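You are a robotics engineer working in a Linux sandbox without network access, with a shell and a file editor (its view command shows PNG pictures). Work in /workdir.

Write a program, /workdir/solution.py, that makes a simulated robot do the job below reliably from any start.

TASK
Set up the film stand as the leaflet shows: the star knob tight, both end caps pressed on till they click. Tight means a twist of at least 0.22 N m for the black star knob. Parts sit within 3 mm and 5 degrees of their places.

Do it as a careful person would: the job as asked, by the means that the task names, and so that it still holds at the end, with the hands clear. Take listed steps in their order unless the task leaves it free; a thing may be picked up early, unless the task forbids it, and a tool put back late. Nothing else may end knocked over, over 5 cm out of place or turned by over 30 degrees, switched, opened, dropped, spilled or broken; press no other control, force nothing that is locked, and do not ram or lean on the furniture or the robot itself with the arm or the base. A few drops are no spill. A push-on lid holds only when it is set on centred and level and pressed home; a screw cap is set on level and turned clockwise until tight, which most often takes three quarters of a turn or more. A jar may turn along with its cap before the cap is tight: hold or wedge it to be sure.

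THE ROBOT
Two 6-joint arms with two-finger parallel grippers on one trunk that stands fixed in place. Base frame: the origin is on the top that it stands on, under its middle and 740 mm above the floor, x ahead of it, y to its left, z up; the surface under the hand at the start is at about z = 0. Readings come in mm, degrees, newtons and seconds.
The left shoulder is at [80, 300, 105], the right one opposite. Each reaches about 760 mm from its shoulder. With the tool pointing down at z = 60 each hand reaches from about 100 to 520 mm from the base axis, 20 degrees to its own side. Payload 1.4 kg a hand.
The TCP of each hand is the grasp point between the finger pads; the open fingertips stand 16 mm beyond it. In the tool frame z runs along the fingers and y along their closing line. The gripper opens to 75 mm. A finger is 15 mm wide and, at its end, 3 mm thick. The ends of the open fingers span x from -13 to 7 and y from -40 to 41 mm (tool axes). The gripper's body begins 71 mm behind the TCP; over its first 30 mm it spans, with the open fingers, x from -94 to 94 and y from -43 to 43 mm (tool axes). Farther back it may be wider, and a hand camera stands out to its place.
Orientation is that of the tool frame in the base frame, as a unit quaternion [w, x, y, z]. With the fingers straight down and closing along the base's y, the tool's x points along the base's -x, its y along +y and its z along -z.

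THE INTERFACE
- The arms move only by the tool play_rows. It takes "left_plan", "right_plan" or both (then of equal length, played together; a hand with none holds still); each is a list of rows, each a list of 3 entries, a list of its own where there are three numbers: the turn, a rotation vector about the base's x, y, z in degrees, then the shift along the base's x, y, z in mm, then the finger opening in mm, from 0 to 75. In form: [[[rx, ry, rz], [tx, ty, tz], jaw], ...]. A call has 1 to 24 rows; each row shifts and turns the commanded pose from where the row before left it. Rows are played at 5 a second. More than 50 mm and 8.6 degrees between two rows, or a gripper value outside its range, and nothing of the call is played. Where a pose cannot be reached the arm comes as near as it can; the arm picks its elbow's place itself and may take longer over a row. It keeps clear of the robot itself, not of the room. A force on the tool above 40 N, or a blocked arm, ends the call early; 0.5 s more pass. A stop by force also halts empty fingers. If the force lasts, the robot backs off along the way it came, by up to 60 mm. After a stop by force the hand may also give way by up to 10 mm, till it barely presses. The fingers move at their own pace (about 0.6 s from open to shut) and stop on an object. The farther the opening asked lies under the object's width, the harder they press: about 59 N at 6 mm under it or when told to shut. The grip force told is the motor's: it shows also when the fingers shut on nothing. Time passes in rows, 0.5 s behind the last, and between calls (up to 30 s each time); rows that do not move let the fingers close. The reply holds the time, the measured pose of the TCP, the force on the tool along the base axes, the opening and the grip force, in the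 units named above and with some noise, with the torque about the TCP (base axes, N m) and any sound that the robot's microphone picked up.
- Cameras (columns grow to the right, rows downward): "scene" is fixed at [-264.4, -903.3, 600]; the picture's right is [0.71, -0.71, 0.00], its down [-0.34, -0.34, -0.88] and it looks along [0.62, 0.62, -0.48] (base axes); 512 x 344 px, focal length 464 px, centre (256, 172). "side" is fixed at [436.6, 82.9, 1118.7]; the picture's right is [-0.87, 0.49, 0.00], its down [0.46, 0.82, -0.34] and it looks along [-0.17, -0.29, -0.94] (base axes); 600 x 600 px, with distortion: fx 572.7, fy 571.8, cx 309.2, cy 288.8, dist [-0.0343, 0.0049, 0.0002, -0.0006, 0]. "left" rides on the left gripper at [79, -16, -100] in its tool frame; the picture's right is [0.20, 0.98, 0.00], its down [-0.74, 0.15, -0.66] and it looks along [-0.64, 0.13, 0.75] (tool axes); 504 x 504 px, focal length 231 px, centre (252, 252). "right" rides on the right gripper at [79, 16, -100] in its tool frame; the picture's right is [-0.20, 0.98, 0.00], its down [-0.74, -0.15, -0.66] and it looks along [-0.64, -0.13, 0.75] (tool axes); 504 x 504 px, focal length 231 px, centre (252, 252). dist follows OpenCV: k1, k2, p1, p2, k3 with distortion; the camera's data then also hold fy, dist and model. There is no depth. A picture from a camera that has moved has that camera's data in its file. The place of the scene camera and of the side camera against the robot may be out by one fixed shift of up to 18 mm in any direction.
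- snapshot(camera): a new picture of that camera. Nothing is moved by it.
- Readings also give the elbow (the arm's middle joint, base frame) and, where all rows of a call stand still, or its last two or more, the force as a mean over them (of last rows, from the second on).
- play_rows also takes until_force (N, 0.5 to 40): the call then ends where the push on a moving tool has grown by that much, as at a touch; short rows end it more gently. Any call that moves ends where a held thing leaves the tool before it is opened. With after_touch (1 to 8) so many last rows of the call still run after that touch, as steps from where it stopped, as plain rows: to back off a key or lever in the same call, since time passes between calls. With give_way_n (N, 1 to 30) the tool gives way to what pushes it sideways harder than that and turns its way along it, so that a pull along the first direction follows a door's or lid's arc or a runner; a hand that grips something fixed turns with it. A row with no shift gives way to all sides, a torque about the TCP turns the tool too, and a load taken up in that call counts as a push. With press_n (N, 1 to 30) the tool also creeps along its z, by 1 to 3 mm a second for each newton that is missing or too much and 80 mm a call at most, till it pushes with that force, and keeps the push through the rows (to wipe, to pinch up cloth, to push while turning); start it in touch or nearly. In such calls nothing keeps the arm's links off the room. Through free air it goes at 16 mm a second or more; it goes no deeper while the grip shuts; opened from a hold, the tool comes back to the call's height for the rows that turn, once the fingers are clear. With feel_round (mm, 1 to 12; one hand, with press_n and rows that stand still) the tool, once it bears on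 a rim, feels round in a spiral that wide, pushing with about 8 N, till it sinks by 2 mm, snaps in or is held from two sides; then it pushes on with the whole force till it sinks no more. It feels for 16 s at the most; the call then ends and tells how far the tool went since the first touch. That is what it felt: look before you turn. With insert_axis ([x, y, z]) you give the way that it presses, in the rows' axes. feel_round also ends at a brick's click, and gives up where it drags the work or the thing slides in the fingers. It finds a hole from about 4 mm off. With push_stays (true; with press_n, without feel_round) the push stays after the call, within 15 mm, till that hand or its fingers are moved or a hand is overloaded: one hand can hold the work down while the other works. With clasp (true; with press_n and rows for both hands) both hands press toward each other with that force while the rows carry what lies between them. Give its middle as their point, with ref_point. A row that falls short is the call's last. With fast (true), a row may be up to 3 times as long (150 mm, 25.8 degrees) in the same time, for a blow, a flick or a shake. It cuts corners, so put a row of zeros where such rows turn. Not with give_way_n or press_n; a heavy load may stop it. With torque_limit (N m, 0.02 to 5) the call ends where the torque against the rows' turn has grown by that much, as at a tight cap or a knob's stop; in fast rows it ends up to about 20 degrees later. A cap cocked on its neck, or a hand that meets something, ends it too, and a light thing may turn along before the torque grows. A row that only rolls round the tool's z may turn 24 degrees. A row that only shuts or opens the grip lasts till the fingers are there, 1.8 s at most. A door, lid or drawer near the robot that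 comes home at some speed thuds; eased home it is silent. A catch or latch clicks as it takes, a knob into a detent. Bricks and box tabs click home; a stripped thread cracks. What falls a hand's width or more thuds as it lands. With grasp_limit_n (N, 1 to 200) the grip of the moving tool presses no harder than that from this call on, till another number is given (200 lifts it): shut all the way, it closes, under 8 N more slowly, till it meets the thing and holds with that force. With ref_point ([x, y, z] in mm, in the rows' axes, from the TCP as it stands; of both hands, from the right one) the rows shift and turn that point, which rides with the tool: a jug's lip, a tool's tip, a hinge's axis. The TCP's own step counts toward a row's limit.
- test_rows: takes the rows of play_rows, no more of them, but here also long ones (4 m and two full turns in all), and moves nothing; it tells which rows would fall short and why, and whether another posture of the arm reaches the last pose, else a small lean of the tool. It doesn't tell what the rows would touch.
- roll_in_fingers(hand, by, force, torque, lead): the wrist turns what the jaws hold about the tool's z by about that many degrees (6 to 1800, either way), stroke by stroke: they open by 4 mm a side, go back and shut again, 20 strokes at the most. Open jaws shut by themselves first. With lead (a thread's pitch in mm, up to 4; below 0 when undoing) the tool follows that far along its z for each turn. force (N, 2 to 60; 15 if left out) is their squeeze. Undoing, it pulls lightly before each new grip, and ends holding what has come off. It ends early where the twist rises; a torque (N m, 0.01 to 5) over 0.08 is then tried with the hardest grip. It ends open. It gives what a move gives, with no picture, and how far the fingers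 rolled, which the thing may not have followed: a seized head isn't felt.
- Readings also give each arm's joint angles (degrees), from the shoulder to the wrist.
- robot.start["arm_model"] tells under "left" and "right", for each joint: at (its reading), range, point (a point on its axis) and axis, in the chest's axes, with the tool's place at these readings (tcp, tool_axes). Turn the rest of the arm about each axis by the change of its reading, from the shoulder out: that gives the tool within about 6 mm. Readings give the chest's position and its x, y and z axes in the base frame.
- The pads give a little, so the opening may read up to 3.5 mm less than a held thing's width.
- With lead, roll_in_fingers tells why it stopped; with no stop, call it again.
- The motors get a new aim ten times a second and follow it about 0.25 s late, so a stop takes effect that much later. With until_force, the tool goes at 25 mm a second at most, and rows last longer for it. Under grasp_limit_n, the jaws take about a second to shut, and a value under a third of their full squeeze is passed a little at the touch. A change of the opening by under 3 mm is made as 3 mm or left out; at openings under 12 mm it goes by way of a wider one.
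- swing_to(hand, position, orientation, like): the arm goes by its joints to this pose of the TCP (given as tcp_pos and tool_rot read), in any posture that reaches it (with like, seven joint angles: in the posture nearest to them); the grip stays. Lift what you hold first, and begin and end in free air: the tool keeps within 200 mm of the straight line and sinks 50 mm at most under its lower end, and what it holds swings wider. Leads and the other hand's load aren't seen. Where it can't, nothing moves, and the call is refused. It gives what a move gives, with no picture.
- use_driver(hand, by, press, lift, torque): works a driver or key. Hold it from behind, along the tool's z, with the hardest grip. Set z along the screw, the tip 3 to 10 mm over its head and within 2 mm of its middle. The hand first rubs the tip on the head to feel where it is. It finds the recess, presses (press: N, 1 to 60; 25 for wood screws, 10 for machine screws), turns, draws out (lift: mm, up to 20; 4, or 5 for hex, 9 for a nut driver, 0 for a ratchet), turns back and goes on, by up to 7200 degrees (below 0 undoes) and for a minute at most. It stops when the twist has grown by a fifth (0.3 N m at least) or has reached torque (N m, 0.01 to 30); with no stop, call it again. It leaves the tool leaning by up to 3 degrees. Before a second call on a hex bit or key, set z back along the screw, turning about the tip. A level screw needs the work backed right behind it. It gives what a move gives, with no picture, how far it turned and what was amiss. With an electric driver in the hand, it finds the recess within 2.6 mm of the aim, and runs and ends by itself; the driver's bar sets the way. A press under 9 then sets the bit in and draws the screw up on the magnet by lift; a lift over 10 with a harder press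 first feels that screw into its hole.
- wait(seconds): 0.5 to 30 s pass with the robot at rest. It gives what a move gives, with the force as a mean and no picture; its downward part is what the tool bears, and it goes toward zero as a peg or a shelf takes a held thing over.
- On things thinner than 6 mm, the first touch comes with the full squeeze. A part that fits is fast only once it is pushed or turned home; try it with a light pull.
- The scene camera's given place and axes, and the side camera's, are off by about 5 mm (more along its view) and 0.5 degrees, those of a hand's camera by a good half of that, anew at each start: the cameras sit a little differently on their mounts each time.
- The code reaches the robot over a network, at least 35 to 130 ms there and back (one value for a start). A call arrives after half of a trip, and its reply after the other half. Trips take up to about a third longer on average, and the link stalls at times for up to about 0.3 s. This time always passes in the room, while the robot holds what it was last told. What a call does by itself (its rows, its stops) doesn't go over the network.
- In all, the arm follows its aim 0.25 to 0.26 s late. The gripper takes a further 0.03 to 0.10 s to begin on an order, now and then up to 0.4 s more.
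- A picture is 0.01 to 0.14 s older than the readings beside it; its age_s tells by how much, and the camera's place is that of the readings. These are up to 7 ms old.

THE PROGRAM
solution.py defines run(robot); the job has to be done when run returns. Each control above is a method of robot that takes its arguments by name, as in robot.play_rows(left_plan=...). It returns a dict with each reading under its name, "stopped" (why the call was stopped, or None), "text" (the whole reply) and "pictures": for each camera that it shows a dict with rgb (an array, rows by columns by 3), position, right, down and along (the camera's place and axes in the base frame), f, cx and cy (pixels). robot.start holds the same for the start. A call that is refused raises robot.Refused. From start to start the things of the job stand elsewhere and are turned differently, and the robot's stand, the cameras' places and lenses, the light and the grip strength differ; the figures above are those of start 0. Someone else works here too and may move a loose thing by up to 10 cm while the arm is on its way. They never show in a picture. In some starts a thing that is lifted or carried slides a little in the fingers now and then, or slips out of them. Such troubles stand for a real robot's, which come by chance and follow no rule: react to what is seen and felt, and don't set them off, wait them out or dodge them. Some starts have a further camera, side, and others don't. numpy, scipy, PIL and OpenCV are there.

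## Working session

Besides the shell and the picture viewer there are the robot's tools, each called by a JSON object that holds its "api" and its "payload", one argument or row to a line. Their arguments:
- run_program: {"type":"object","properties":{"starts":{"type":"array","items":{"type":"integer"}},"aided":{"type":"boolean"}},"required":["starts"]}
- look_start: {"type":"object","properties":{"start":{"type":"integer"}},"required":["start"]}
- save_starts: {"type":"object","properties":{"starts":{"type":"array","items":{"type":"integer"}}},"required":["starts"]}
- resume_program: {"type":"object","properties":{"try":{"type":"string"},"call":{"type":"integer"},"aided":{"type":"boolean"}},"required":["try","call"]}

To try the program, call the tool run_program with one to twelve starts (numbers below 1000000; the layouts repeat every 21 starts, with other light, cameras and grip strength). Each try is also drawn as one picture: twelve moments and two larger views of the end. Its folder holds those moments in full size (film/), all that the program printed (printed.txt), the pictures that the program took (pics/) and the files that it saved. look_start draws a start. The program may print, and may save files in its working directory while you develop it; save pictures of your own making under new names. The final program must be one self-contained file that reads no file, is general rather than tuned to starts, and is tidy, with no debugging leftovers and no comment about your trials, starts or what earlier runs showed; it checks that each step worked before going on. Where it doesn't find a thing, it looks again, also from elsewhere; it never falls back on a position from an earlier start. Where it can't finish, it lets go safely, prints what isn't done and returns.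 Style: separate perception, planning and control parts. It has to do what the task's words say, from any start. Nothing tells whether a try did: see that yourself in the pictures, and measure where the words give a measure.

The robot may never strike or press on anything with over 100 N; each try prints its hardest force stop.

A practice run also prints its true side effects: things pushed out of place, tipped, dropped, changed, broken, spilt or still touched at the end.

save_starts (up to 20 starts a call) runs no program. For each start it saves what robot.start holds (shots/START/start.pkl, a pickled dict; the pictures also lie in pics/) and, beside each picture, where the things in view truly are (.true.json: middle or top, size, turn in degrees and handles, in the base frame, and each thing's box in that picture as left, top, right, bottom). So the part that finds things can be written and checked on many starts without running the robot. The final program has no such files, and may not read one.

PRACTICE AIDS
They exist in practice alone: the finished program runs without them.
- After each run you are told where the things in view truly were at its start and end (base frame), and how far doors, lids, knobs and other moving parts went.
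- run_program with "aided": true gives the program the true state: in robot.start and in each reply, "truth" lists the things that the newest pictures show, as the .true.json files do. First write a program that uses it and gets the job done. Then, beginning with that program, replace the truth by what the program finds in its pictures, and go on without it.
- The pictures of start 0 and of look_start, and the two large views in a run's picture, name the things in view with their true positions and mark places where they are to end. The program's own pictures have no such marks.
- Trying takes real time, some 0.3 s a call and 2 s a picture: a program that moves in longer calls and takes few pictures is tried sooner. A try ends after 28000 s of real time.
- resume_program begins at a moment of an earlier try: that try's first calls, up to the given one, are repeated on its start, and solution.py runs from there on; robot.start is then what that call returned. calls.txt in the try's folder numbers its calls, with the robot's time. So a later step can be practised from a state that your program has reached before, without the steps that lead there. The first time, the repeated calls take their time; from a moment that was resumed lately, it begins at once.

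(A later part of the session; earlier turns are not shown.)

View /workdir/view/a.png

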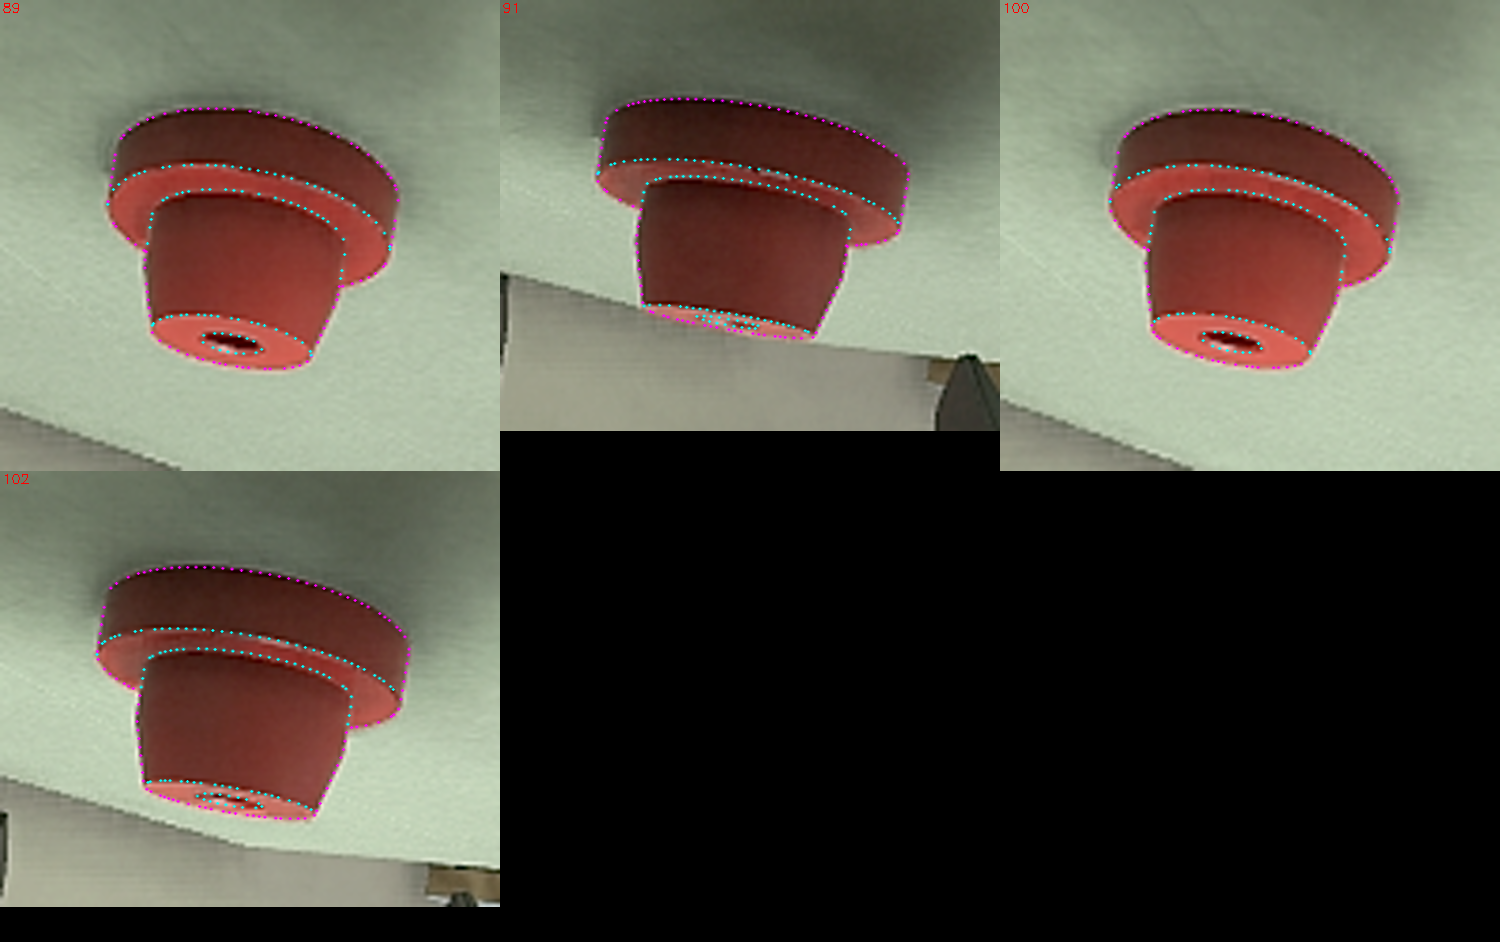

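```bash
cd /workdir && for f in runs/0[34]*/log.txt; do if grep -q "PLAN red core plug \[75" $f; then echo $f; grep -A9 "PLAN red core plug \[75" $f | cut -c1-220 | head -14; fi; done; cat src/s1_geometry.py | sed -n 60,175p
```

```text
runs/033_start19/log.txt
[83 149s] PLAN red core plug [752.57 283.25   0.  ] left tilt 53 cost 24.5 lift 30/30 back 45 skew 0 PARK [130. -20.   0.]
[85 160s] obs red core plug s0.89 sh1.00 [753.5 280.6   1. ] [753.3 280.7   0.1]
[87 162s] obs red core plug s0.79 sh1.00 [753.1 280.1   1.4] [752.9 280.4   0.2]
[88 164s]    l 7 [ 15.9   0.  -16.3] {'until_force': 12} [744.0, 277.9, 37.8] F [-6.3, 0.3, -0.2] M [0.02, -0.06, -0.03] w 71.1 []
[89 166s] grip 34.4
[90 168s] STATE taken red core plug
[93 177s] load red core plug s0.76 sh0.95 shift [-1.6 -0.2 -0.3  0.  -0.  -0.1] at [ -67.74 -312.78   33.15]
[95 180s]    l 5 [ -0.2   1.1 -12. ] {'until_force': 8} [123.9, -14.9, 38.8] F [-0.4, 0.4, 3.9] M [0.12, 0.06, -0.02] w 34.2 []
[97 183s] PLAN red core plug [131.39 -25.28   0.  ] left tilt 16 cost 6.9 lift 80/115 back 0 skew 0
[99 187s] obs red core plug s0.80 sh1.00 [131.3 -24.7   1.3] [131.5 -24.1   0.7]
runs/038_start61/log.txt
[90 180s] PLAN red core plug [752.97 283.27   0.  ] left tilt 53 cost 24.6 lift 30/30 back 45 skew 0 from 0deg/tool 53 PARK [130. -20.   0.] at 0deg
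[92 190s] obs red core plug s0.94 sh1.00 [753.7 279.6   1.5] [753.4 279.6   0.6]
[94 192s] obs red core plug s0.81 sh1.00 [752.9 280.5   1.5] [752.9 280.    0.7]
[95 194s]    l 7 [ 14.6   2.7 -19.2] {'until_force': 12} [744.1, 278.3, 38.5] F [-6.4, 0.3, -0.1] M [-0.01, -0.04, 0.02] w 70.8 []
[96 195s] grip 35.0
[98 198s] load red core plug s0.66 sh0.92 shift [-2.2  0.5 -0.5 -0.  -1.1  0.1] at [129.04 302.99  48.68]
[98 198s] STATE taken red core plug
[101 206s] load red core plug s0.73 sh0.92 shift [-2.3  0.5 -0.4 -0.  -1.2  0.1] at [ -62.84 -315.19   38.6 ]
[103 209s]    l 4 [ -0.1  -0.  -10.8] {'until_force': 8} [122.7, -8.4, 35.1] F [0.5, -0.5, 1.3] M [0.04, -0.01, 0.01] w 35.0 []
[105 212s] PLAN red core plug [130.57 -21.23   0.  ] left tilt 16 cost 6.9 lift 80/115 back 0 skew 0 from 0deg/tool 16
runs/046_start166/log.txt
[87 147s] PLAN red core plug [754.24 280.73   0.  ] left tilt 53 cost 25.4 lift 30/30 back 45 skew 0 from 0deg/tool 53 PARK [390. 340.   0.] at 0deg
[89 155s] obs red core plug s0.93 sh1.00 [754.4 280.7   1.1] [754.2 280.7   0.4]
[91 156s] obs red core plug s0.82 sh1.00 [754.2 280.    2.5] [753.9 280.4   0.8]
[92 158s]    l 6 [ 16.    0.  -12.9] {'until_force': 12} [738.2, 277.8, 40.6] F [-6.5, 1.1, 0.1] M [-0.03, -0.07, -0.01] w 70.7 []
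[93 159s] grip 28.1
[95 164s] LOSE red core plug [753.86 280.43   0.82]
[95 164s] SETBACK the fingers did not get the red core plug
[96 166s]    l 4 [ 0.4 -0.  40. ] {'until_force': 15} [693.1, 279.0, 130.3] F [0.2, 0.2, 0.7] M [0.01, -0.03, 0.01] w 71.0 []
[96 166s] STATE recovered
[98 170s] look left [  0.  20.  61.  69.  -1. 107.]
--
[98 170s] PLAN red core plug [758.76 281.12   0.  ] left tilt 53 cost 33.9 lift 30/30 back 45 skew 0 from 0deg/tool 53 PARK [390. 340.   0.] at 0deg
[100 179s] obs red core plug s0.93 sh1.00 [759.3 279.7   0.8] [759.1 279.7   0.1]
[102 181s] obs red core plug s0.89 sh1.00 [758.8 279.7   0.5] [758.8 279.7   0. ]
    pose = np.zeros(np.shape(a) + (4, 4))
    i, j = (axis + 1) % 3, (axis + 2) % 3
    pose[..., axis, axis] = pose[..., 3, 3] = 1
    pose[..., i, i] = pose[..., j, j] = np.cos(a)
    pose[..., j, i] = np.sin(a)
    pose[..., i, j] = -np.sin(a)
    return pose


def inverse(pose):
    out = np.eye(4)
    out[:3, :3] = pose[:3, :3].T
    out[:3, 3] = -pose[:3, 3] @ pose[:3, :3]
    return out


def apply(pose, points):
    return points @ np.swapaxes(pose[..., :3, :3], -1, -2) + (
        pose[:3, 3] if pose.ndim == 2 else pose[..., None, :3, 3])


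def nudge(pose, step):
    """Shifts a pose by step[:3] and turns it about its origin by the vector step[3:]."""
    out = pose.copy()
    out[:3, :3] = cv2.Rodrigues(np.radians(np.asarray(step[3:], float)))[0] @ pose[:3, :3]
    out[:3, 3] += step[:3]
    return out


def difference(pose, start):
    """The step that nudges start onto pose."""
    spin = Rotation.from_matrix(pose[:3, :3] @ start[:3, :3].T).as_rotvec(degrees=True)
    return np.r_[pose[:3, 3] - start[:3, 3], spin]


def raised(pose, height):
    return shift(0, 0, height) @ pose


def turned(pose, axis, angles):
    """A pose turned clockwise by an angle, or by each of many, about the upright line through a point."""
    return shift(axis) @ turn(2, -angles) @ shift(-axis) @ pose


def spread(*sigmas):
    return np.diag(np.square(vec(*sigmas)))


HANDS = {"left": 1, "right": -1}
UPPER_ARM, FOREARM, WRIST = 264.0, vec(245, 0, 60), 74.0
TCP_FROM_WRIST = vec(44, 0, 166.4)
POINTING_DOWN = np.diag([-1.0, 1.0, -1.0, 1.0])
# The elbow is kept some degrees from its end: at full stretch the hand strays from where it is read.
JOINT_LIMITS = {
    "left": (vec(-173, -88, 31, -88, -88, -118), vec(148, 118, 175, 88, 88, 118)),
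    "right": (vec(-148, -88, 31, -88, -88, -118), vec(173, 118, 175, 88, 88, 118)),
}
CAMERA_MOUNT = {
    "left": nudge(np.eye(4), (78.7, -16.4, -99.5, -34.35, -27.99, 74.68)),
    "right": nudge(np.eye(4), (78.7, 16.4, -99.5, -29.5, -36.27, 96.8)),
}


def arm_base(hand):
    return vec(60, 300 * HANDS[hand], 105)


def bearing(hand, point):
    return heading(point - arm_base(hand))


def tool_pose(point, yaw, tilt):
    """The tool at a point, its closing line level, its fingers leaning by tilt toward yaw."""
    return shift(point) @ turn(2, yaw) @ turn(1, -tilt) @ POINTING_DOWN


def link_poses(hand, joints):
    """Poses of the upper arm, forearm, wrist and tool; the joints may be many sets."""
    q = np.moveaxis(np.asarray(joints, float), -1, 0)
    upper = shift(arm_base(hand)) @ turn(2, q[0]) @ shift(20, 0, 0) @ turn(1, q[1])
    fore = upper @ shift(0, 0, UPPER_ARM) @ turn(1, q[2] - 90)
    wrist = fore @ shift(FOREARM) @ turn(1, q[3] - 90) @ shift(0, 0, -WRIST)
    tool = wrist @ turn(0, q[4]) @ turn(2, q[5]) @ POINTING_DOWN @ shift(TCP_FROM_WRIST)
    return upper, fore, wrist, tool


def forward(hand, joints):
    return link_poses(hand, joints)[3]


def solve_joints(hand, poses):
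    """The joints for one pose or many; NaN where the arm is too short."""
    rot = poses[..., :3, :3]
    wrist = poses[..., :3, 3] - rot @ TCP_FROM_WRIST - arm_base(hand)
    yaw = np.arctan2(wrist[..., 1], wrist[..., 0])
    m = turn(2, -np.degrees(yaw))[..., :3, :3] @ rot @ POINTING_DOWN[:3, :3]
    pitch = np.arctan2(m[..., 0, 2], m[..., 2, 2])
    out = norm(wrist[..., :2]) - 20 + WRIST * np.sin(pitch)
    up = wrist[..., 2] + WRIST * np.cos(pitch)
    fore = norm(FOREARM)
    cosine = (out ** 2 + up ** 2 - UPPER_ARM ** 2 - fore ** 2) / (2 * UPPER_ARM * fore)
    bend = np.arccos(np.where(np.abs(cosine) < 1, cosine, np.nan))
    shoulder = np.arctan2(out, up) - np.arctan2(fore * np.sin(bend), UPPER_ARM + fore * np.cos(bend))
    elbow = bend + np.arctan2(FOREARM[2], FOREARM[0])
    return np.degrees(np.stack([
        yaw, shoulder, elbow, pitch + np.pi - shoulder - elbow,
        np.arcsin(np.clip(-m[..., 1, 2], -1, 1)), np.arctan2(m[..., 1, 0], m[..., 1, 1])], -1))


def within_limits(hand, joints, margin):
    """The joints, or NaN where one of them comes within the margin of its end."""
    low, high = JOINT_LIMITS[hand]
    return np.where(np.all((joints > low + margin) & (joints < high - margin), -1)[..., None], joints, np.nan)
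```

```bash
cd /workdir && grep -h "PLAN" runs/04[0-6]*/log.txt runs/038*/log.txt | grep -E "tool (3[3-9]|[4-9][0-9])" | cut -c1-170; grep -n "def joints" -A16 src/s4_scene.py
```

```text
[429 939s] PLAN white guide roller [224.34  75.73  11.  ] left tilt 53 cost 13.5 lift 30/30 back 0 skew 0 from 90deg/tool 37 PARK [370. 100.   0.] at 0deg
[142 240s] PLAN yellow core plug [555.98 131.69  29.6 ] left tilt 36 cost 8.8 lift 30/30 back 0 skew 0.0 from 180deg/tool 46 PARK [95.46 56.97 30.86] at 98deg
[182 349s] PLAN yellow core plug [93.75 76.83 13.68] left tilt 24 cost 5.3 lift 65/65 back 0 skew 0 from 61deg/tool 37
[201 401s] PLAN yellow core plug [94.74 76.91 13.68] left tilt 32 cost 9.7 lift 65/65 back 0 skew 0 from 61deg/tool 35
[217 440s] PLAN yellow core plug [92.   67.01 13.68] right tilt 11 cost 8.8 lift 30/30 back 0 skew 0.0 from 61deg/tool 39 PARK [126.97  19.24   3.22] at 12deg
[316 639s] PLAN black star knob [  86.18 -125.82   24.  ] left tilt 37 cost 10.3 lift 30/30 back 0 skew 0.0 from 180deg/tool 46 PARK [121.8   58.36  24.33] at 97deg
[358 756s] PLAN black star knob [104.97  76.9   21.79] right tilt 20 cost 7.0 lift 30/30 back 0 skew 0.0 from 90deg/tool 46 PARK [125.23 -21.04   5.29] at 24deg
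[226 538s] PLAN red core plug [ 293.7  -109.16   28.41] left tilt 51 cost 14.9 lift 30/30 back 45 skew 0.0 from 119deg/tool 33 PARK [220.51  35.36  20.68] at 50deg
[330 716s] PLAN yellow core plug [ 288.47 -239.14   38.41] right tilt 55 cost 8.4 lift 30/30 back 0 skew 0.0 from 163deg/tool 43 PARK [223.59  34.    30.86] at 98deg
[350 779s] PLAN yellow core plug [198.2   19.58  13.68] left tilt 24 cost 4.5 lift 30/30 back 0 skew 0 from 61deg/tool 37 PARK [270.   0.   0.] at 0deg
[407 870s] PLAN steel pressure ring [595.38 414.05  16.  ] left tilt 25 cost 7.2 lift 30/30 back 0 skew 0.0 from 90deg/tool 42 PARK [368.96  98.39   6.12] at 23deg
[463 1174s] PLAN steel pressure ring [ 53.52 405.39  17.92] left tilt 48 cost 17.9 lift 30/30 back 0 skew 0.0 from 76deg/tool 37 PARK [368.96  98.39   6.12] at 23deg
[108 177s] PLAN black film roll [672.65 434.89   0.  ] left tilt 40 cost 10.8 lift 30/30 back 0 skew 0 from 0deg/tool 40 PARK [370. 380.   0.] at 0deg
[111 186s] PLAN black film roll [675.14 434.36   0.73] left tilt 40 cost 15.8 lift 30/30 back 45 skew 0 from 0deg/tool 40 PARK [370. 380.   0.] at 0deg
[282 540s] PLAN white guide roller [ 660.3  -414.32    0.  ] right tilt 40 cost 10.0 lift 30/30 back 0 skew 0 from 0deg/tool 40 PARK [230.   0.   0.] at 0deg
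[108 175s] PLAN black film roll [633.54 199.01   0.  ] left tilt 40 cost 12.7 lift 30/30 back 0 skew 0 from 0deg/tool 40 PARK [490. 320.   0.] at 0deg
[136 209s] PLAN steel pressure ring [716.09 320.37   0.  ] left tilt 46 cost 18.0 lift 30/30 back 45 skew 0 from 0deg/tool 46 PARK [470. 140.   0.] at 0deg
[139 220s] PLAN steel pressure ring [716.45 321.26   1.38] left tilt 49 cost 26.5 lift 30/30 back 45 skew 0 from 0deg/tool 49 PARK [470. 140.   0.] at 0deg
[115 189s] PLAN yellow core plug [657.2  431.84   0.  ] left tilt 40 cost 10.9 lift 30/30 back 0 skew 0 from 0deg/tool 40 PARK [330.   0.   0.] at 0deg
[137 276s] PLAN black film roll [385.97  21.25  27.6 ] left tilt 51 cost 15.2 lift 30/30 back 0 skew 0 from 90deg/tool 39 PARK [230. -40.   0.] at 0deg
[403 781s] PLAN white guide roller [218.88  84.94  11.  ] left tilt 53 cost 13.4 lift 30/30 back 0 skew 0 from 90deg/tool 37 PARK [370. 100.   0.] at 0deg
[302 573s] PLAN white guide roller [326.44   0.14  11.  ] left tilt 53 cost 15.1 lift 30/30 back 0 skew 0 from 90deg/tool 37 PARK [230.  20.   0.] at 0deg
[348 636s] PLAN tie bar [ 525.5  -665.99    0.  ] right tilt 40 cost 15.1 lift 30/30 back 0 skew -24 from 0deg/tool 40 PARK [250.  20.   0.] at 0deg
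[370 654s] PLAN green end cap [ 708.06 -387.71    0.  ] right tilt 43 cost 18.2 lift 30/30 back 43 skew 0 from 0deg/tool 43 PARK [310.  20.   0.] at 0deg
[87 147s] PLAN red core plug [754.24 280.73   0.  ] left tilt 53 cost 25.4 lift 30/30 back 45 skew 0 from 0deg/tool 53 PARK [390. 340.   0.] at 0deg
[98 170s] PLAN red core plug [758.76 281.12   0.  ] left tilt 53 cost 33.9 lift 30/30 back 45 skew 0 from 0deg/tool 53 PARK [390. 340.   0.] at 0deg
[136 215s] PLAN steel pressure ring [715.19 320.11   0.  ] left tilt 49 cost 16.1 lift 30/30 back 0 skew 0 from 0deg/tool 49 PARK [490. 160.   0.] at 0deg
[320 726s] PLAN white guide roller [ 284.29 -200.4    11.  ] right tilt 42 cost 11.5 lift 30/30 back 0 skew 0.0 from 90deg/tool 42 PARK [244.31  24.86  11.  ] at 90deg
[340 792s] PLAN white guide roller [224.88  73.3   11.  ] left tilt 53 cost 13.5 lift 30/30 back 0 skew 0 from 90deg/tool 37 PARK [210. -40.   0.] at 0deg
[116 194s] PLAN black film roll [520.64 489.14  27.6 ] left tilt 32 cost 16.0 lift 105/105 back 0 skew 0 from 90deg/tool 63
[351 616s] PLAN white guide roller [326.64  -0.25  11.  ] left tilt 53 cost 15.2 lift 30/30 back 0 skew 0 from 90deg/tool 37 PARK [190.  40.   0.] at 0deg
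[369 655s] PLAN white guide roller [328.07   9.78  11.  ] left tilt 53 cost 13.7 lift 30/30 back 0 skew 0 from 90deg/tool 37 PARK [190. -40.   0.] at 0deg
[90 180s] PLAN red core plug [752.97 283.27   0.  ] left tilt 53 cost 24.6 lift 30/30 back 45 skew 0 from 0deg/tool 53 PARK [130. -20.   0.] at 0deg
[165 303s] PLAN yellow core plug [676.57 460.85   0.  ] left tilt 40 cost 14.7 lift 30/30 back 45 skew 0 from 0deg/tool 40 PARK [210.  40.   0.] at 0deg
[400 781s] PLAN white guide roller [415.6   82.59  22.52] right tilt 40 cost 12.6 lift 30/30 back 0 skew 0.0 from 90deg/tool 50 PARK [ 110. -100.    0.] at 0deg
[136 212s] PLAN steel pressure ring [715.61 320.79   0.  ] left tilt 49 cost 14.7 lift 30/30 back 0 skew 0 from 0deg/tool 49 PARK [470. 140.   0.] at 0deg
38:    def joints(self, hand, poses, margin=2.0):
39-        """The readings at which the tool truly has these poses; NaN where out of reach."""
40-        errors = self.errors[hand]
41-        joints = solve_joints(hand, inverse(self.offset(hand, errors)) @ poses) - errors[:6]
42-        return within_limits(hand, joints, margin)
43-
44-    def camera(self, picture, extra=0):
45-        mount = nudge(CAMERA_MOUNT[picture.hand], (self.errors[picture.hand] + extra)[12:])
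46-        return self.links(picture.hand, picture.joints, extra)[3] @ mount
47-
48-    def span(self, owner):
49-        if owner in HANDS:
50-            return slice(0, 18) if owner == "left" else slice(18, 36)
51-        first = 36 + 6 * self.things.index(owner)
52-        return slice(first, first + 6)
53-
54-    def track(self, thing, cov):
```

```bash
cd /workdir && cat src/s4_scene.py | sed -n 95,425p; cat x2.py ed.py
```

```text
    tones = tones[tones[:, 0] > np.log(70), 1:]
    counts, greens, warms = np.histogram2d(*tones.T, [np.arange(0.08, 0.33, 0.01), np.arange(-0.25, 0.3, 0.02)])
    row, column = np.unravel_index(ndimage.uniform_filter(counts, 5, mode="constant").argmax(), counts.shape)
    tone = vec(greens[row], warms[column])
    for _ in range(3):
        near = tones[np.all(np.abs(tones - tone) < (0.03, 0.06), 1)]
        tone = np.median(near, 0) if len(near) else tone
    return tone


class Scene:
    """What is known of the table: the stand, the leaflet, the wall, the parts and the free room."""

    def __init__(self):
        self.calibration = Calibration()
        self.tones = {}
        self.stand = self.leaflet = self.wall = None
        self.things, self.traces, self.phantoms = [], [], []

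    def solids(self, without=(), also=()):
        """The convex bodies of all that stands on the table, each with its pose."""
        shapes = [(ROBOT_FEET, np.eye(4)), (LEAFLET_BULK, self.leaflet.pose)]
        shapes += [(t.kind.shape, t.pose) for t in (self.stand, *self.things, *also) if t not in without]
        return [(solid, pose) for shape, pose in shapes for solid in shape.solids]

    def view(self, picture, without=(), held=()):
        """A picture with all that may hide things in it; held things come as (kind, pose in the tool)."""
        tool, jaw = self.calibration.tool(picture.hand, picture.joints), round(picture.jaw)
        screens = [(fingers(jaw), tool, 1.2), (palm(jaw), tool, 2.0), (ROBOT_FEET, np.eye(4), 0.0)]
        screens += [(kind.shape, tool @ pose, 1.5) for kind, pose in held]
        if self.leaflet and self.leaflet not in without:
            screens.append((LEAFLET_BULK, self.leaflet.pose, 2.0))
        screens += [(thing.kind.shape, thing.pose, 1.0) for thing in [self.stand] + self.things
                    if thing and thing not in without]
        return View(picture, self.calibration.camera(picture), self.tones[picture.hand], screens)

    def calibrate_on_fingers(self, picture):
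        tool, jaw = self.calibration.tool(picture.hand, picture.joints), round(picture.jaw, 1)
        view = View(picture, self.calibration.camera(picture), self.tones[picture.hand], [(palm(round(jaw)), tool, 2.0)])
        rows, cov = self.calibration.doubt(picture, tool, in_hand=True)
        fit = fit_pose(view, fingers(jaw), "black", tool, cov)
        return fit.support > 0.5 and self.calibration.learn(rows, cov, tool, fit)

    def observe(self, picture, thing, held=()):
        """Refines a tracked thing and the calibration by a picture. Gives the fit if it is sound."""
        view = self.view(picture, without=[thing], held=held)
        if view.open_to(thing.inside).mean() < 0.1:
            return None
        rows, cov = self.calibration.doubt(picture, thing.pose, thing)
        fit = fit_pose(view, thing.kind.shape, thing.kind.colour, thing.pose, cov)
        if fit.support < 0.55 or fit.count < 25:
            return None
        seen = inverse(view.camera) @ fit.pose
        if not self.calibration.learn(rows, cov, thing.pose, fit):
            return None
        fit.pose = self.calibration.camera(picture) @ seen
        return fit

    def check(self, picture, thing, cov, height=0):
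        """Fits a thing near its believed pose, or a height above it; None if too little of it can be seen."""
        view, pose = self.view(picture, without=[thing]), raised(thing.pose, height)
        fit = fit_pose(view, thing.kind.shape, thing.kind.colour, pose, cov + self.calibration.doubt(picture, pose)[1])
        return fit if fit.count >= 20 and fit.share > 0.3 else None

    def see_on_post(self, picture, thing, depth):
        """The sound fits of a thing at its seat and at the top of its post, which is `depth` higher."""
        play = spread(0.6, 0.6, 4, 0.3, 0.3, 25 if thing.kind is KNOB else 0.5)
        fits = [self.check(picture, thing, play, height) for height in (0, depth)]
        return [fit for fit in fits if fit and fit.support > 0.55]

    def review(self, picture, but=None):
        """Corrects the places of the loose things near the camera, and forgets those that are gone."""
        for thing in [t for t in self.things if not t.fitted and t is not but]:
            if self.range_to(picture, thing.middle) > 330:
                continue
            fit = self.check(picture, thing, thing.play(3, 0.7, 3))
            if fit and fit.share > 0.7 and fit.support > 0.65 and fit.quality > 0.3:
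                thing.pose = fit.pose
                self.settle(thing)
            elif fit and fit.share > 0.7 and fit.support < 0.45 and fit.tint < 0.12:
                self.lose(thing, thing.place)

    def lose(self, thing, where):
        """Notes that a thing's place is no longer known, and where to look for it first."""
        self.things = [other for other in self.things if other is not thing]
        self.traces.append(where)

    def see_load(self, picture, kind, pose):
        """Finds a held thing near its believed pose in the tool, or farther off if it has slid."""
        view, tool = self.view(picture), self.calibration.tool(picture.hand, picture.joints)
        axes = block_diag(tool[:3, :3], tool[:3, :3])
        doubt = self.calibration.doubt(picture, tool @ pose, in_hand=True)[1]
        firm = spread(1.5, 0.3, 1.5, 0.4, 1.5, 0.4)
        loose = spread(5, 0.5, 5, 1, 8, 6 if kind.symmetry else 1)
        fits = [fit_pose(view, kind.shape, kind.colour, tool @ pose, axes @ firm @ axes.T + doubt)]
        fits += [fit_pose(view, kind.shape, kind.colour, raised(tool @ pose, -slide), axes @ loose @ axes.T + doubt)
                 for slide in np.arange(0, 0.6 * kind.height, 12)]
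        fit = max(fits, key=lambda fit: fit.support + 0.1 * (fit is fits[0]))
        return fit if fit.support > 0.5 else None

    def sight(self, picture, points, without=()):
        """How well a picture shows each point, from 0 to 1."""
        view = self.view(picture, without)
        return view.open_to(points) * np.minimum(1, (280 / norm(points - view.camera[:3, 3])) ** 2)

    def find_stand(self, pictures):
        """Tries each patch of blue as the stand, and calibrates both arms on the best."""
        best = Fit(None, None)
        for picture in pictures:
            view = self.view(picture)
            count, labels = cv2.connectedComponents(cv2.erode(view.mask("blue"), None).astype(np.uint8))
            for label in np.flatnonzero(np.bincount(labels.ravel())[1:] > 1200) + 1:
                points = view.ground(np.argwhere(labels == label)[::5, ::-1].astype(float), 11)
                middle, sides, yaw = cv2.minAreaRect(points[:, :2].astype(np.float32))
                if not (90 < min(sides) < 170 and 170 < max(sides) < 290 and norm(vec(*middle)) < 750):
                    continue
                for half_turn in (0, 180):
                    pose = shift(*middle, 0) @ turn(2, yaw + half_turn + 90 * (sides[0] > sides[1]))
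                    cov = self.calibration.doubt(picture, pose)[1] + spread(8, 8, 1, 0.1, 0.1, 3)
                    fit = fit_pose(view, STAND.shape, "blue", pose, cov)
                    if fit.quality * fit.share > best.quality * best.share:
                        best, best_picture = fit, picture
        if best.quality * best.share < 0.45:
            return False
        self.stand = Thing(STAND, shift(*best.pose[:2, 3], 0) @ turn(2, heading(best.pose[:, 0])))
        self.calibration.track(self.stand, spread(15, 15, 0.2, 0.05, 0.05, 3))
        for picture in sorted(pictures, key=lambda p: (p is not best_picture, self.range_to(p, self.stand.place))):
            if self.view(picture, [self.stand]).open_to(apply(self.stand.pose, STAND.shape.corners[:8])).mean() > 0.45:
                self.observe(picture, self.stand)
        return True

    def range_to(self, picture, point):
        return norm(self.calibration.camera(picture)[:3, 3] - point)

    def find_leaflet(self, pictures):
        """The leaflet stands behind the stand; its paper must fill the board in all pictures."""
        views = [self.view(picture) for picture in pictures]
        spans = np.linspace(-0.98, 0.98, 12), np.linspace(0.02, 0.98, 9)
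        board = np.array([(210 * u, -96 + 139 * v, 265 * v) for u in spans[0] for v in spans[1]])
        fringe = np.array([(u, -96 + 139 * v, 265 * v) for u in (-228, 228) for v in spans[1]]
                          + [(210 * u, y, z) for u in spans[0] for y, z in ((-112, 0), (52, 280))])

        def agreement(poses):
            total = 0
            for view in views:
                paper = cv2.morphologyEx(view.mask("paper"), cv2.MORPH_CLOSE, np.ones((9, 9)))[:260] * 2 - 1
                paper = cv2.copyMakeBorder(paper[1:, 1:], 1, 1, 1, 1, cv2.BORDER_CONSTANT)
                total = total + sample(paper, view.pixels(apply(poses, board))).mean(1)
                total = total - 0.5 * sample(np.maximum(paper, 0), view.pixels(apply(poses, fringe))).mean(1)
            return total

        pose, random = self.stand.pose @ shift(260, 0, 0) @ turn(2, -90), np.random.default_rng(0)
        for scatter in (60, 25, 10, 4):
            poses = np.array([nudge(pose, step * scatter * vec(1, 1, 0, 0, 0, 0.15))
                              for step in random.standard_normal((500, 6))] + [pose])
            pose = poses[agreement(poses).argmax()]
        fits = [fit_pose(view, LEAFLET.shape, "paper", pose, spread(6, 6, 1, 0.3, 0.3, 1.5)) for view in views]
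        fits = [fit for fit in fits if fit.quality > 0.35 and fit.share > 0.4]
        step = np.median([difference(fit.pose, pose) for fit in fits] or np.zeros((1, 6)), 0)
        self.leaflet = Thing(LEAFLET, nudge(pose, step * vec(1, 1, 0, 0, 0, 1)))

    def near_table(self, points):
        """Within the arms' reach, clear of their feet and this side of the wall."""
        reach = np.min([norm((points - arm_base(hand))[..., :2]) for hand in HANDS], 0)
        return (reach > 105) & (reach < 780) & (points[..., 0] > -120) & (self.wall_distance(points) > 10)

    def wall_distance(self, points):
        return self.wall - points @ self.stand.pose[:3, 0]

    def floor_height(self, thing):
        """The height of what is under a thing's middle."""
        eye = vec(*thing.middle[:2], max(thing.bottom, 6) + 9)
        drops = [solid.entry(apply(inverse(pose), eye), -pose[2:3, :3], 0.6)[0] for solid, pose in self.solids([thing])]
        return eye[2] - min([eye[2]] + [drop for drop in drops if drop > 0])

    def clearance(self, thing):
        """How far a thing is from the nearest other one."""
        skin = apply(thing.pose, thing.kind.shape.skin(4))
        return min(solid.distance(apply(inverse(pose), skin)).min() for solid, pose in self.solids([thing]))

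    def settle(self, thing):
        """Sets a thing's pose to the nearest in which it can rest, unless it leans or hangs on something."""
        pose = max(thing.ends, key=lambda end: end[2, 2])
        angle = min((rest for rest, _ in thing.kind.rests), key=lambda rest: abs(rest - thing.angle))
        floor, rest = self.floor_height(thing), thing.kind.resting(angle)
        thing.askew = (abs(angle - thing.angle) > 5 or thing.bottom > floor + 12) and self.clearance(thing) < 6
        if not thing.askew:
            axis = 2 if angle % 180 else 0
            pose = shift(*thing.middle[:2], floor) @ turn(2, heading(pose[:, axis]) - heading(rest[:, axis])) @ rest
        thing.pose = pose

    def patches(self, view, kind):
        """The pixels of each patch of a kind's colour that is not yet accounted for."""
        pixels = np.argwhere(cv2.morphologyEx(view.mask(kind.colour), cv2.MORPH_OPEN, np.ones((2, 2)))[::2, ::2])
        pixels = pixels[:, ::-1] * 2.0
        points = view.ground(pixels, kind.height * 0.6)
        near = (norm(points - view.camera[:3, 3]) < 700) & self.near_table(points)
        pixels, points = pixels[near], points[near]
        keep = (self.view(view.picture, [self.stand]).open_to(points)
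                & view.open_to(view.ground(pixels, 0.3 * kind.height + 13)))
        marks = np.zeros(view.picture.raw[::2, ::2].shape[:2], np.uint8)
        marks[tuple(pixels[keep, ::-1].astype(int).T // 2)] = 1
        count, labels = cv2.connectedComponents(marks)
        patches = [np.argwhere(labels == label)[:, ::-1] * 2.0 for label in range(1, count)]
        return [patch for patch in patches if len(patch) >= 4]

    def lay(self, view, kind, patch, angle, level):
        """A thing that rests at an angle from upright, lengthwise along a patch seen at a share of its height."""
        rest, floor = kind.resting(angle), 0
        for _ in range(2):
            points = view.ground(patch, floor + 2 * level * Thing(kind, rest).middle[2])[:, :2]
            yaw = heading(np.linalg.svd(points - points.mean(0), full_matrices=False)[2][0])
            thing = Thing(kind, shift(*points.mean(0), floor) @ turn(2, yaw) @ rest)
            floor = self.floor_height(thing)
        return thing

    def guesses(self, view, kind, patch, angle, leaning):
        """Things at an angle from upright that might show as a patch.

        A patch that is too big may be several things, one that is too small just a thing's top.
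        """
        whole = self.lay(view, kind, patch, angle, 0.57)
        outline = view.pixels(apply(whole.pose, kind.shape.corners)).astype(np.float32)
        ratio = 4 * len(patch) / max(1.0, cv2.contourArea(cv2.convexHull(outline)))
        if not (0.25 if angle else 0.12) < ratio < 8:
            return
        starts = patch[np.linspace(0, len(patch) - 1, round(ratio) if ratio > 1.7 else 1).astype(int)]
        groups = vq(patch, kmeans(patch, starts)[0])[0]
        for group, level in itertools.product(np.unique(groups), [0.57] + [1] * (ratio < 0.7 and kind is ROLLER)):
            thing = self.lay(view, kind, patch[groups == group], angle, level)
            for yaw in range(0, 180 if kind.two_ended else 360, 45) if angle % 180 else [0]:
                yield Thing(kind, turned(thing.pose, thing.middle, yaw))
                if leaning and self.clearance(thing) < 12:
                    yield Thing(kind, turned(thing.pose, thing.middle, yaw), askew=True)

    def confirm(self, guess, views):
        """Follows a guess through the views, nearest first. Gives the thing, rated by its best views."""
        thing, kind, marks, weights = replace(guess), guess.kind, [0.0], [600.0 ** -2 / 4]
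        cov = thing.play(3, 2, 4)
        for view in sorted(views, key=lambda v: norm(v.camera[:3, 3] - guess.place)):
            if len(marks) > 5 or view.open_to(thing.inside).mean() < 0.6:
                continue
            blur = self.calibration.doubt(view.picture, thing.pose)[1] * 0.3 + spread(1, 1, 0.5, 0.1, 0.1, 0.3)
            fit = fit_pose(view, kind.shape, kind.colour, thing.pose, cov + blur)
            marks.append(fit.quality)
            weights.append(norm(view.camera[:3, 3] - guess.place) ** -2)
            if fit.quality > 0.5:
                gain = cov @ np.linalg.inv(cov + blur)
                thing.pose = nudge(thing.pose, gain @ difference(fit.pose, thing.pose))
                cov = cov - gain @ (cov + blur - fit.cov) @ gain.T
        if thing.askew:
            afloat = 3 + abs(self.clearance(thing)) + max(0, -thing.bottom)
        else:
            afloat = abs(thing.bottom - self.floor_height(thing))
        refuted = sum(other.kind is kind and norm(other.middle - thing.middle) < 30 for other in self.phantoms)
        thing.quality = np.average(marks, weights=weights) - 0.012 * afloat - 0.1 * refuted
        return thing

    def candidates(self, kind, fresh, views, fallen):
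        found = []
        for view, (angle, _) in itertools.product(fresh, kind.rests if fallen else kind.rests[:1]):
            for patch in self.patches(view, kind):
                for guess in self.guesses(view, kind, patch, angle, fallen):
                    if not fallen and any(norm(t.middle - guess.middle) < 15 and t.quality > 0.65 for t in found):
                        continue
                    doubt = 4 + 0.2 * max(kind.shape.radius, kind.height / 2)
                    fit = fit_pose(view, kind.shape, kind.colour, guess.pose, guess.play(doubt, 2.5, 20))
                    if fit.quality > 0.5 and fit.share > 0.5 and not any(
                            norm(difference(t.pose, fit.pose)) < 4 for t in found):
                        found.append(self.confirm(replace(guess, pose=fit.pose), views))
        return found

    def loose(self):
        """The parts that are still to be fitted."""
        return [thing for thing in self.things if not thing.fitted and thing.kind is not HOLDER]

    def missing(self):
        return [kind for kind in LOOSE_KINDS if sum(t.kind is kind for t in self.things) < kind.count]

    def find_parts(self, fresh, pictures=None, fallen=True):
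        """Looks in the fresh pictures for all that is missing, and confirms it in all the pictures. Gives the finds.

        What is found first hides its pixels from a second round.
        """
        pictures, known = pictures or fresh, len(self.things)
        for least in (0.62, 0.5):
            views, before = [self.view(picture) for picture in pictures], len(self.things)
            if least > 0.5 or before > known:
                found = [thing for kind in self.missing()
                         for thing in self.candidates(kind, views[-len(fresh):], views, fallen)]
            for thing in sorted(found, key=lambda t: -t.quality):
                if thing.quality < least or thing.kind not in self.missing() or any(map(thing.overlaps, self.things)):
                    continue
                if any(other.kind.colour == thing.kind.colour for other in self.things[before:]):
                    thing = self.confirm(thing, [self.view(picture) for picture in pictures])
                if thing.quality > least:
                    self.things.append(thing)
            for thing in self.things[known:]:
                self.settle(thing)
        return self.things[known:]

    def reconsider(self, thing, pictures):
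        """Replaces a thing by what close pictures show at or near its place, if they show one of its kind."""
        self.things.remove(thing)
        views = [self.view(picture) for picture in pictures]
        found = [self.confirm(thing, views)] + self.candidates(thing.kind, views, views, fallen=True)
        found = [new for new in found if norm(new.middle - thing.middle) < 150 and new.quality > 0.56
                 and not any(map(new.overlaps, self.things))]
        if found:
            self.things.append(max(found, key=lambda new: new.quality))
            self.settle(self.things[-1])
        else:
            self.phantoms.append(thing)
            self.lose(thing, thing.place)

    def map_table(self, pictures):
        """Notes where bare table is seen, and from that how far off the wall is."""
        self.cells = np.stack(np.meshgrid(np.arange(-150, 950, 5.0), np.arange(-900, 900, 5.0), [0.0],
                                          indexing="ij"), -1)[:, :, 0]
        self.bare = np.zeros(self.cells.shape[:2], bool)
        for picture in pictures:
            view = self.view(picture)
            seen = sample(cv2.erode(view.mask("table"), None), view.pixels(self.cells)) > 0.9
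            seen &= (norm(self.cells - view.camera[:3, 3]) < 800) & picture.inside(view.pixels(self.cells))
            self.bare |= seen
        patches = ndimage.label(ndimage.binary_opening(self.bare, iterations=2))[0]
        main = patches == np.bincount(patches[patches > 0]).argmax()
        self.wall = np.percentile(self.cells[main] @ self.stand.pose[:3, 0], 99.8)

def run(robot):
    go_on(robot, '/workdir/runs/041_start67/state607.pkl')
def sub(path, a, b):
    path='/workdir/src/'+{'1':'s1_geometry','2':'s2_models','3':'s3_vision','4':'s4_scene','5':'s5_planning','6':'s6_control','7':'s7_task','h':'../hooks'}[path]+'.py'
    s=open(path).read(); assert s.count(a)==1, (path,s.count(a),a); open(path,'w').write(s.replace(a,b))
def between(path, a, b, new):
    p='/workdir/src/'+{'1':'s1_geometry','2':'s2_models','3':'s3_vision','4':'s4_scene','5':'s5_planning','6':'s6_control','7':'s7_task','h':'../hooks'}[path]+'.py'
    s=open(p).read(); assert s.count(a)==1,(s.count(a),a); i=s.index(a); j=len(s) if b is None else s.index(b,i+1); open(p,'w').write(s[:i]+new+s[j:])
```

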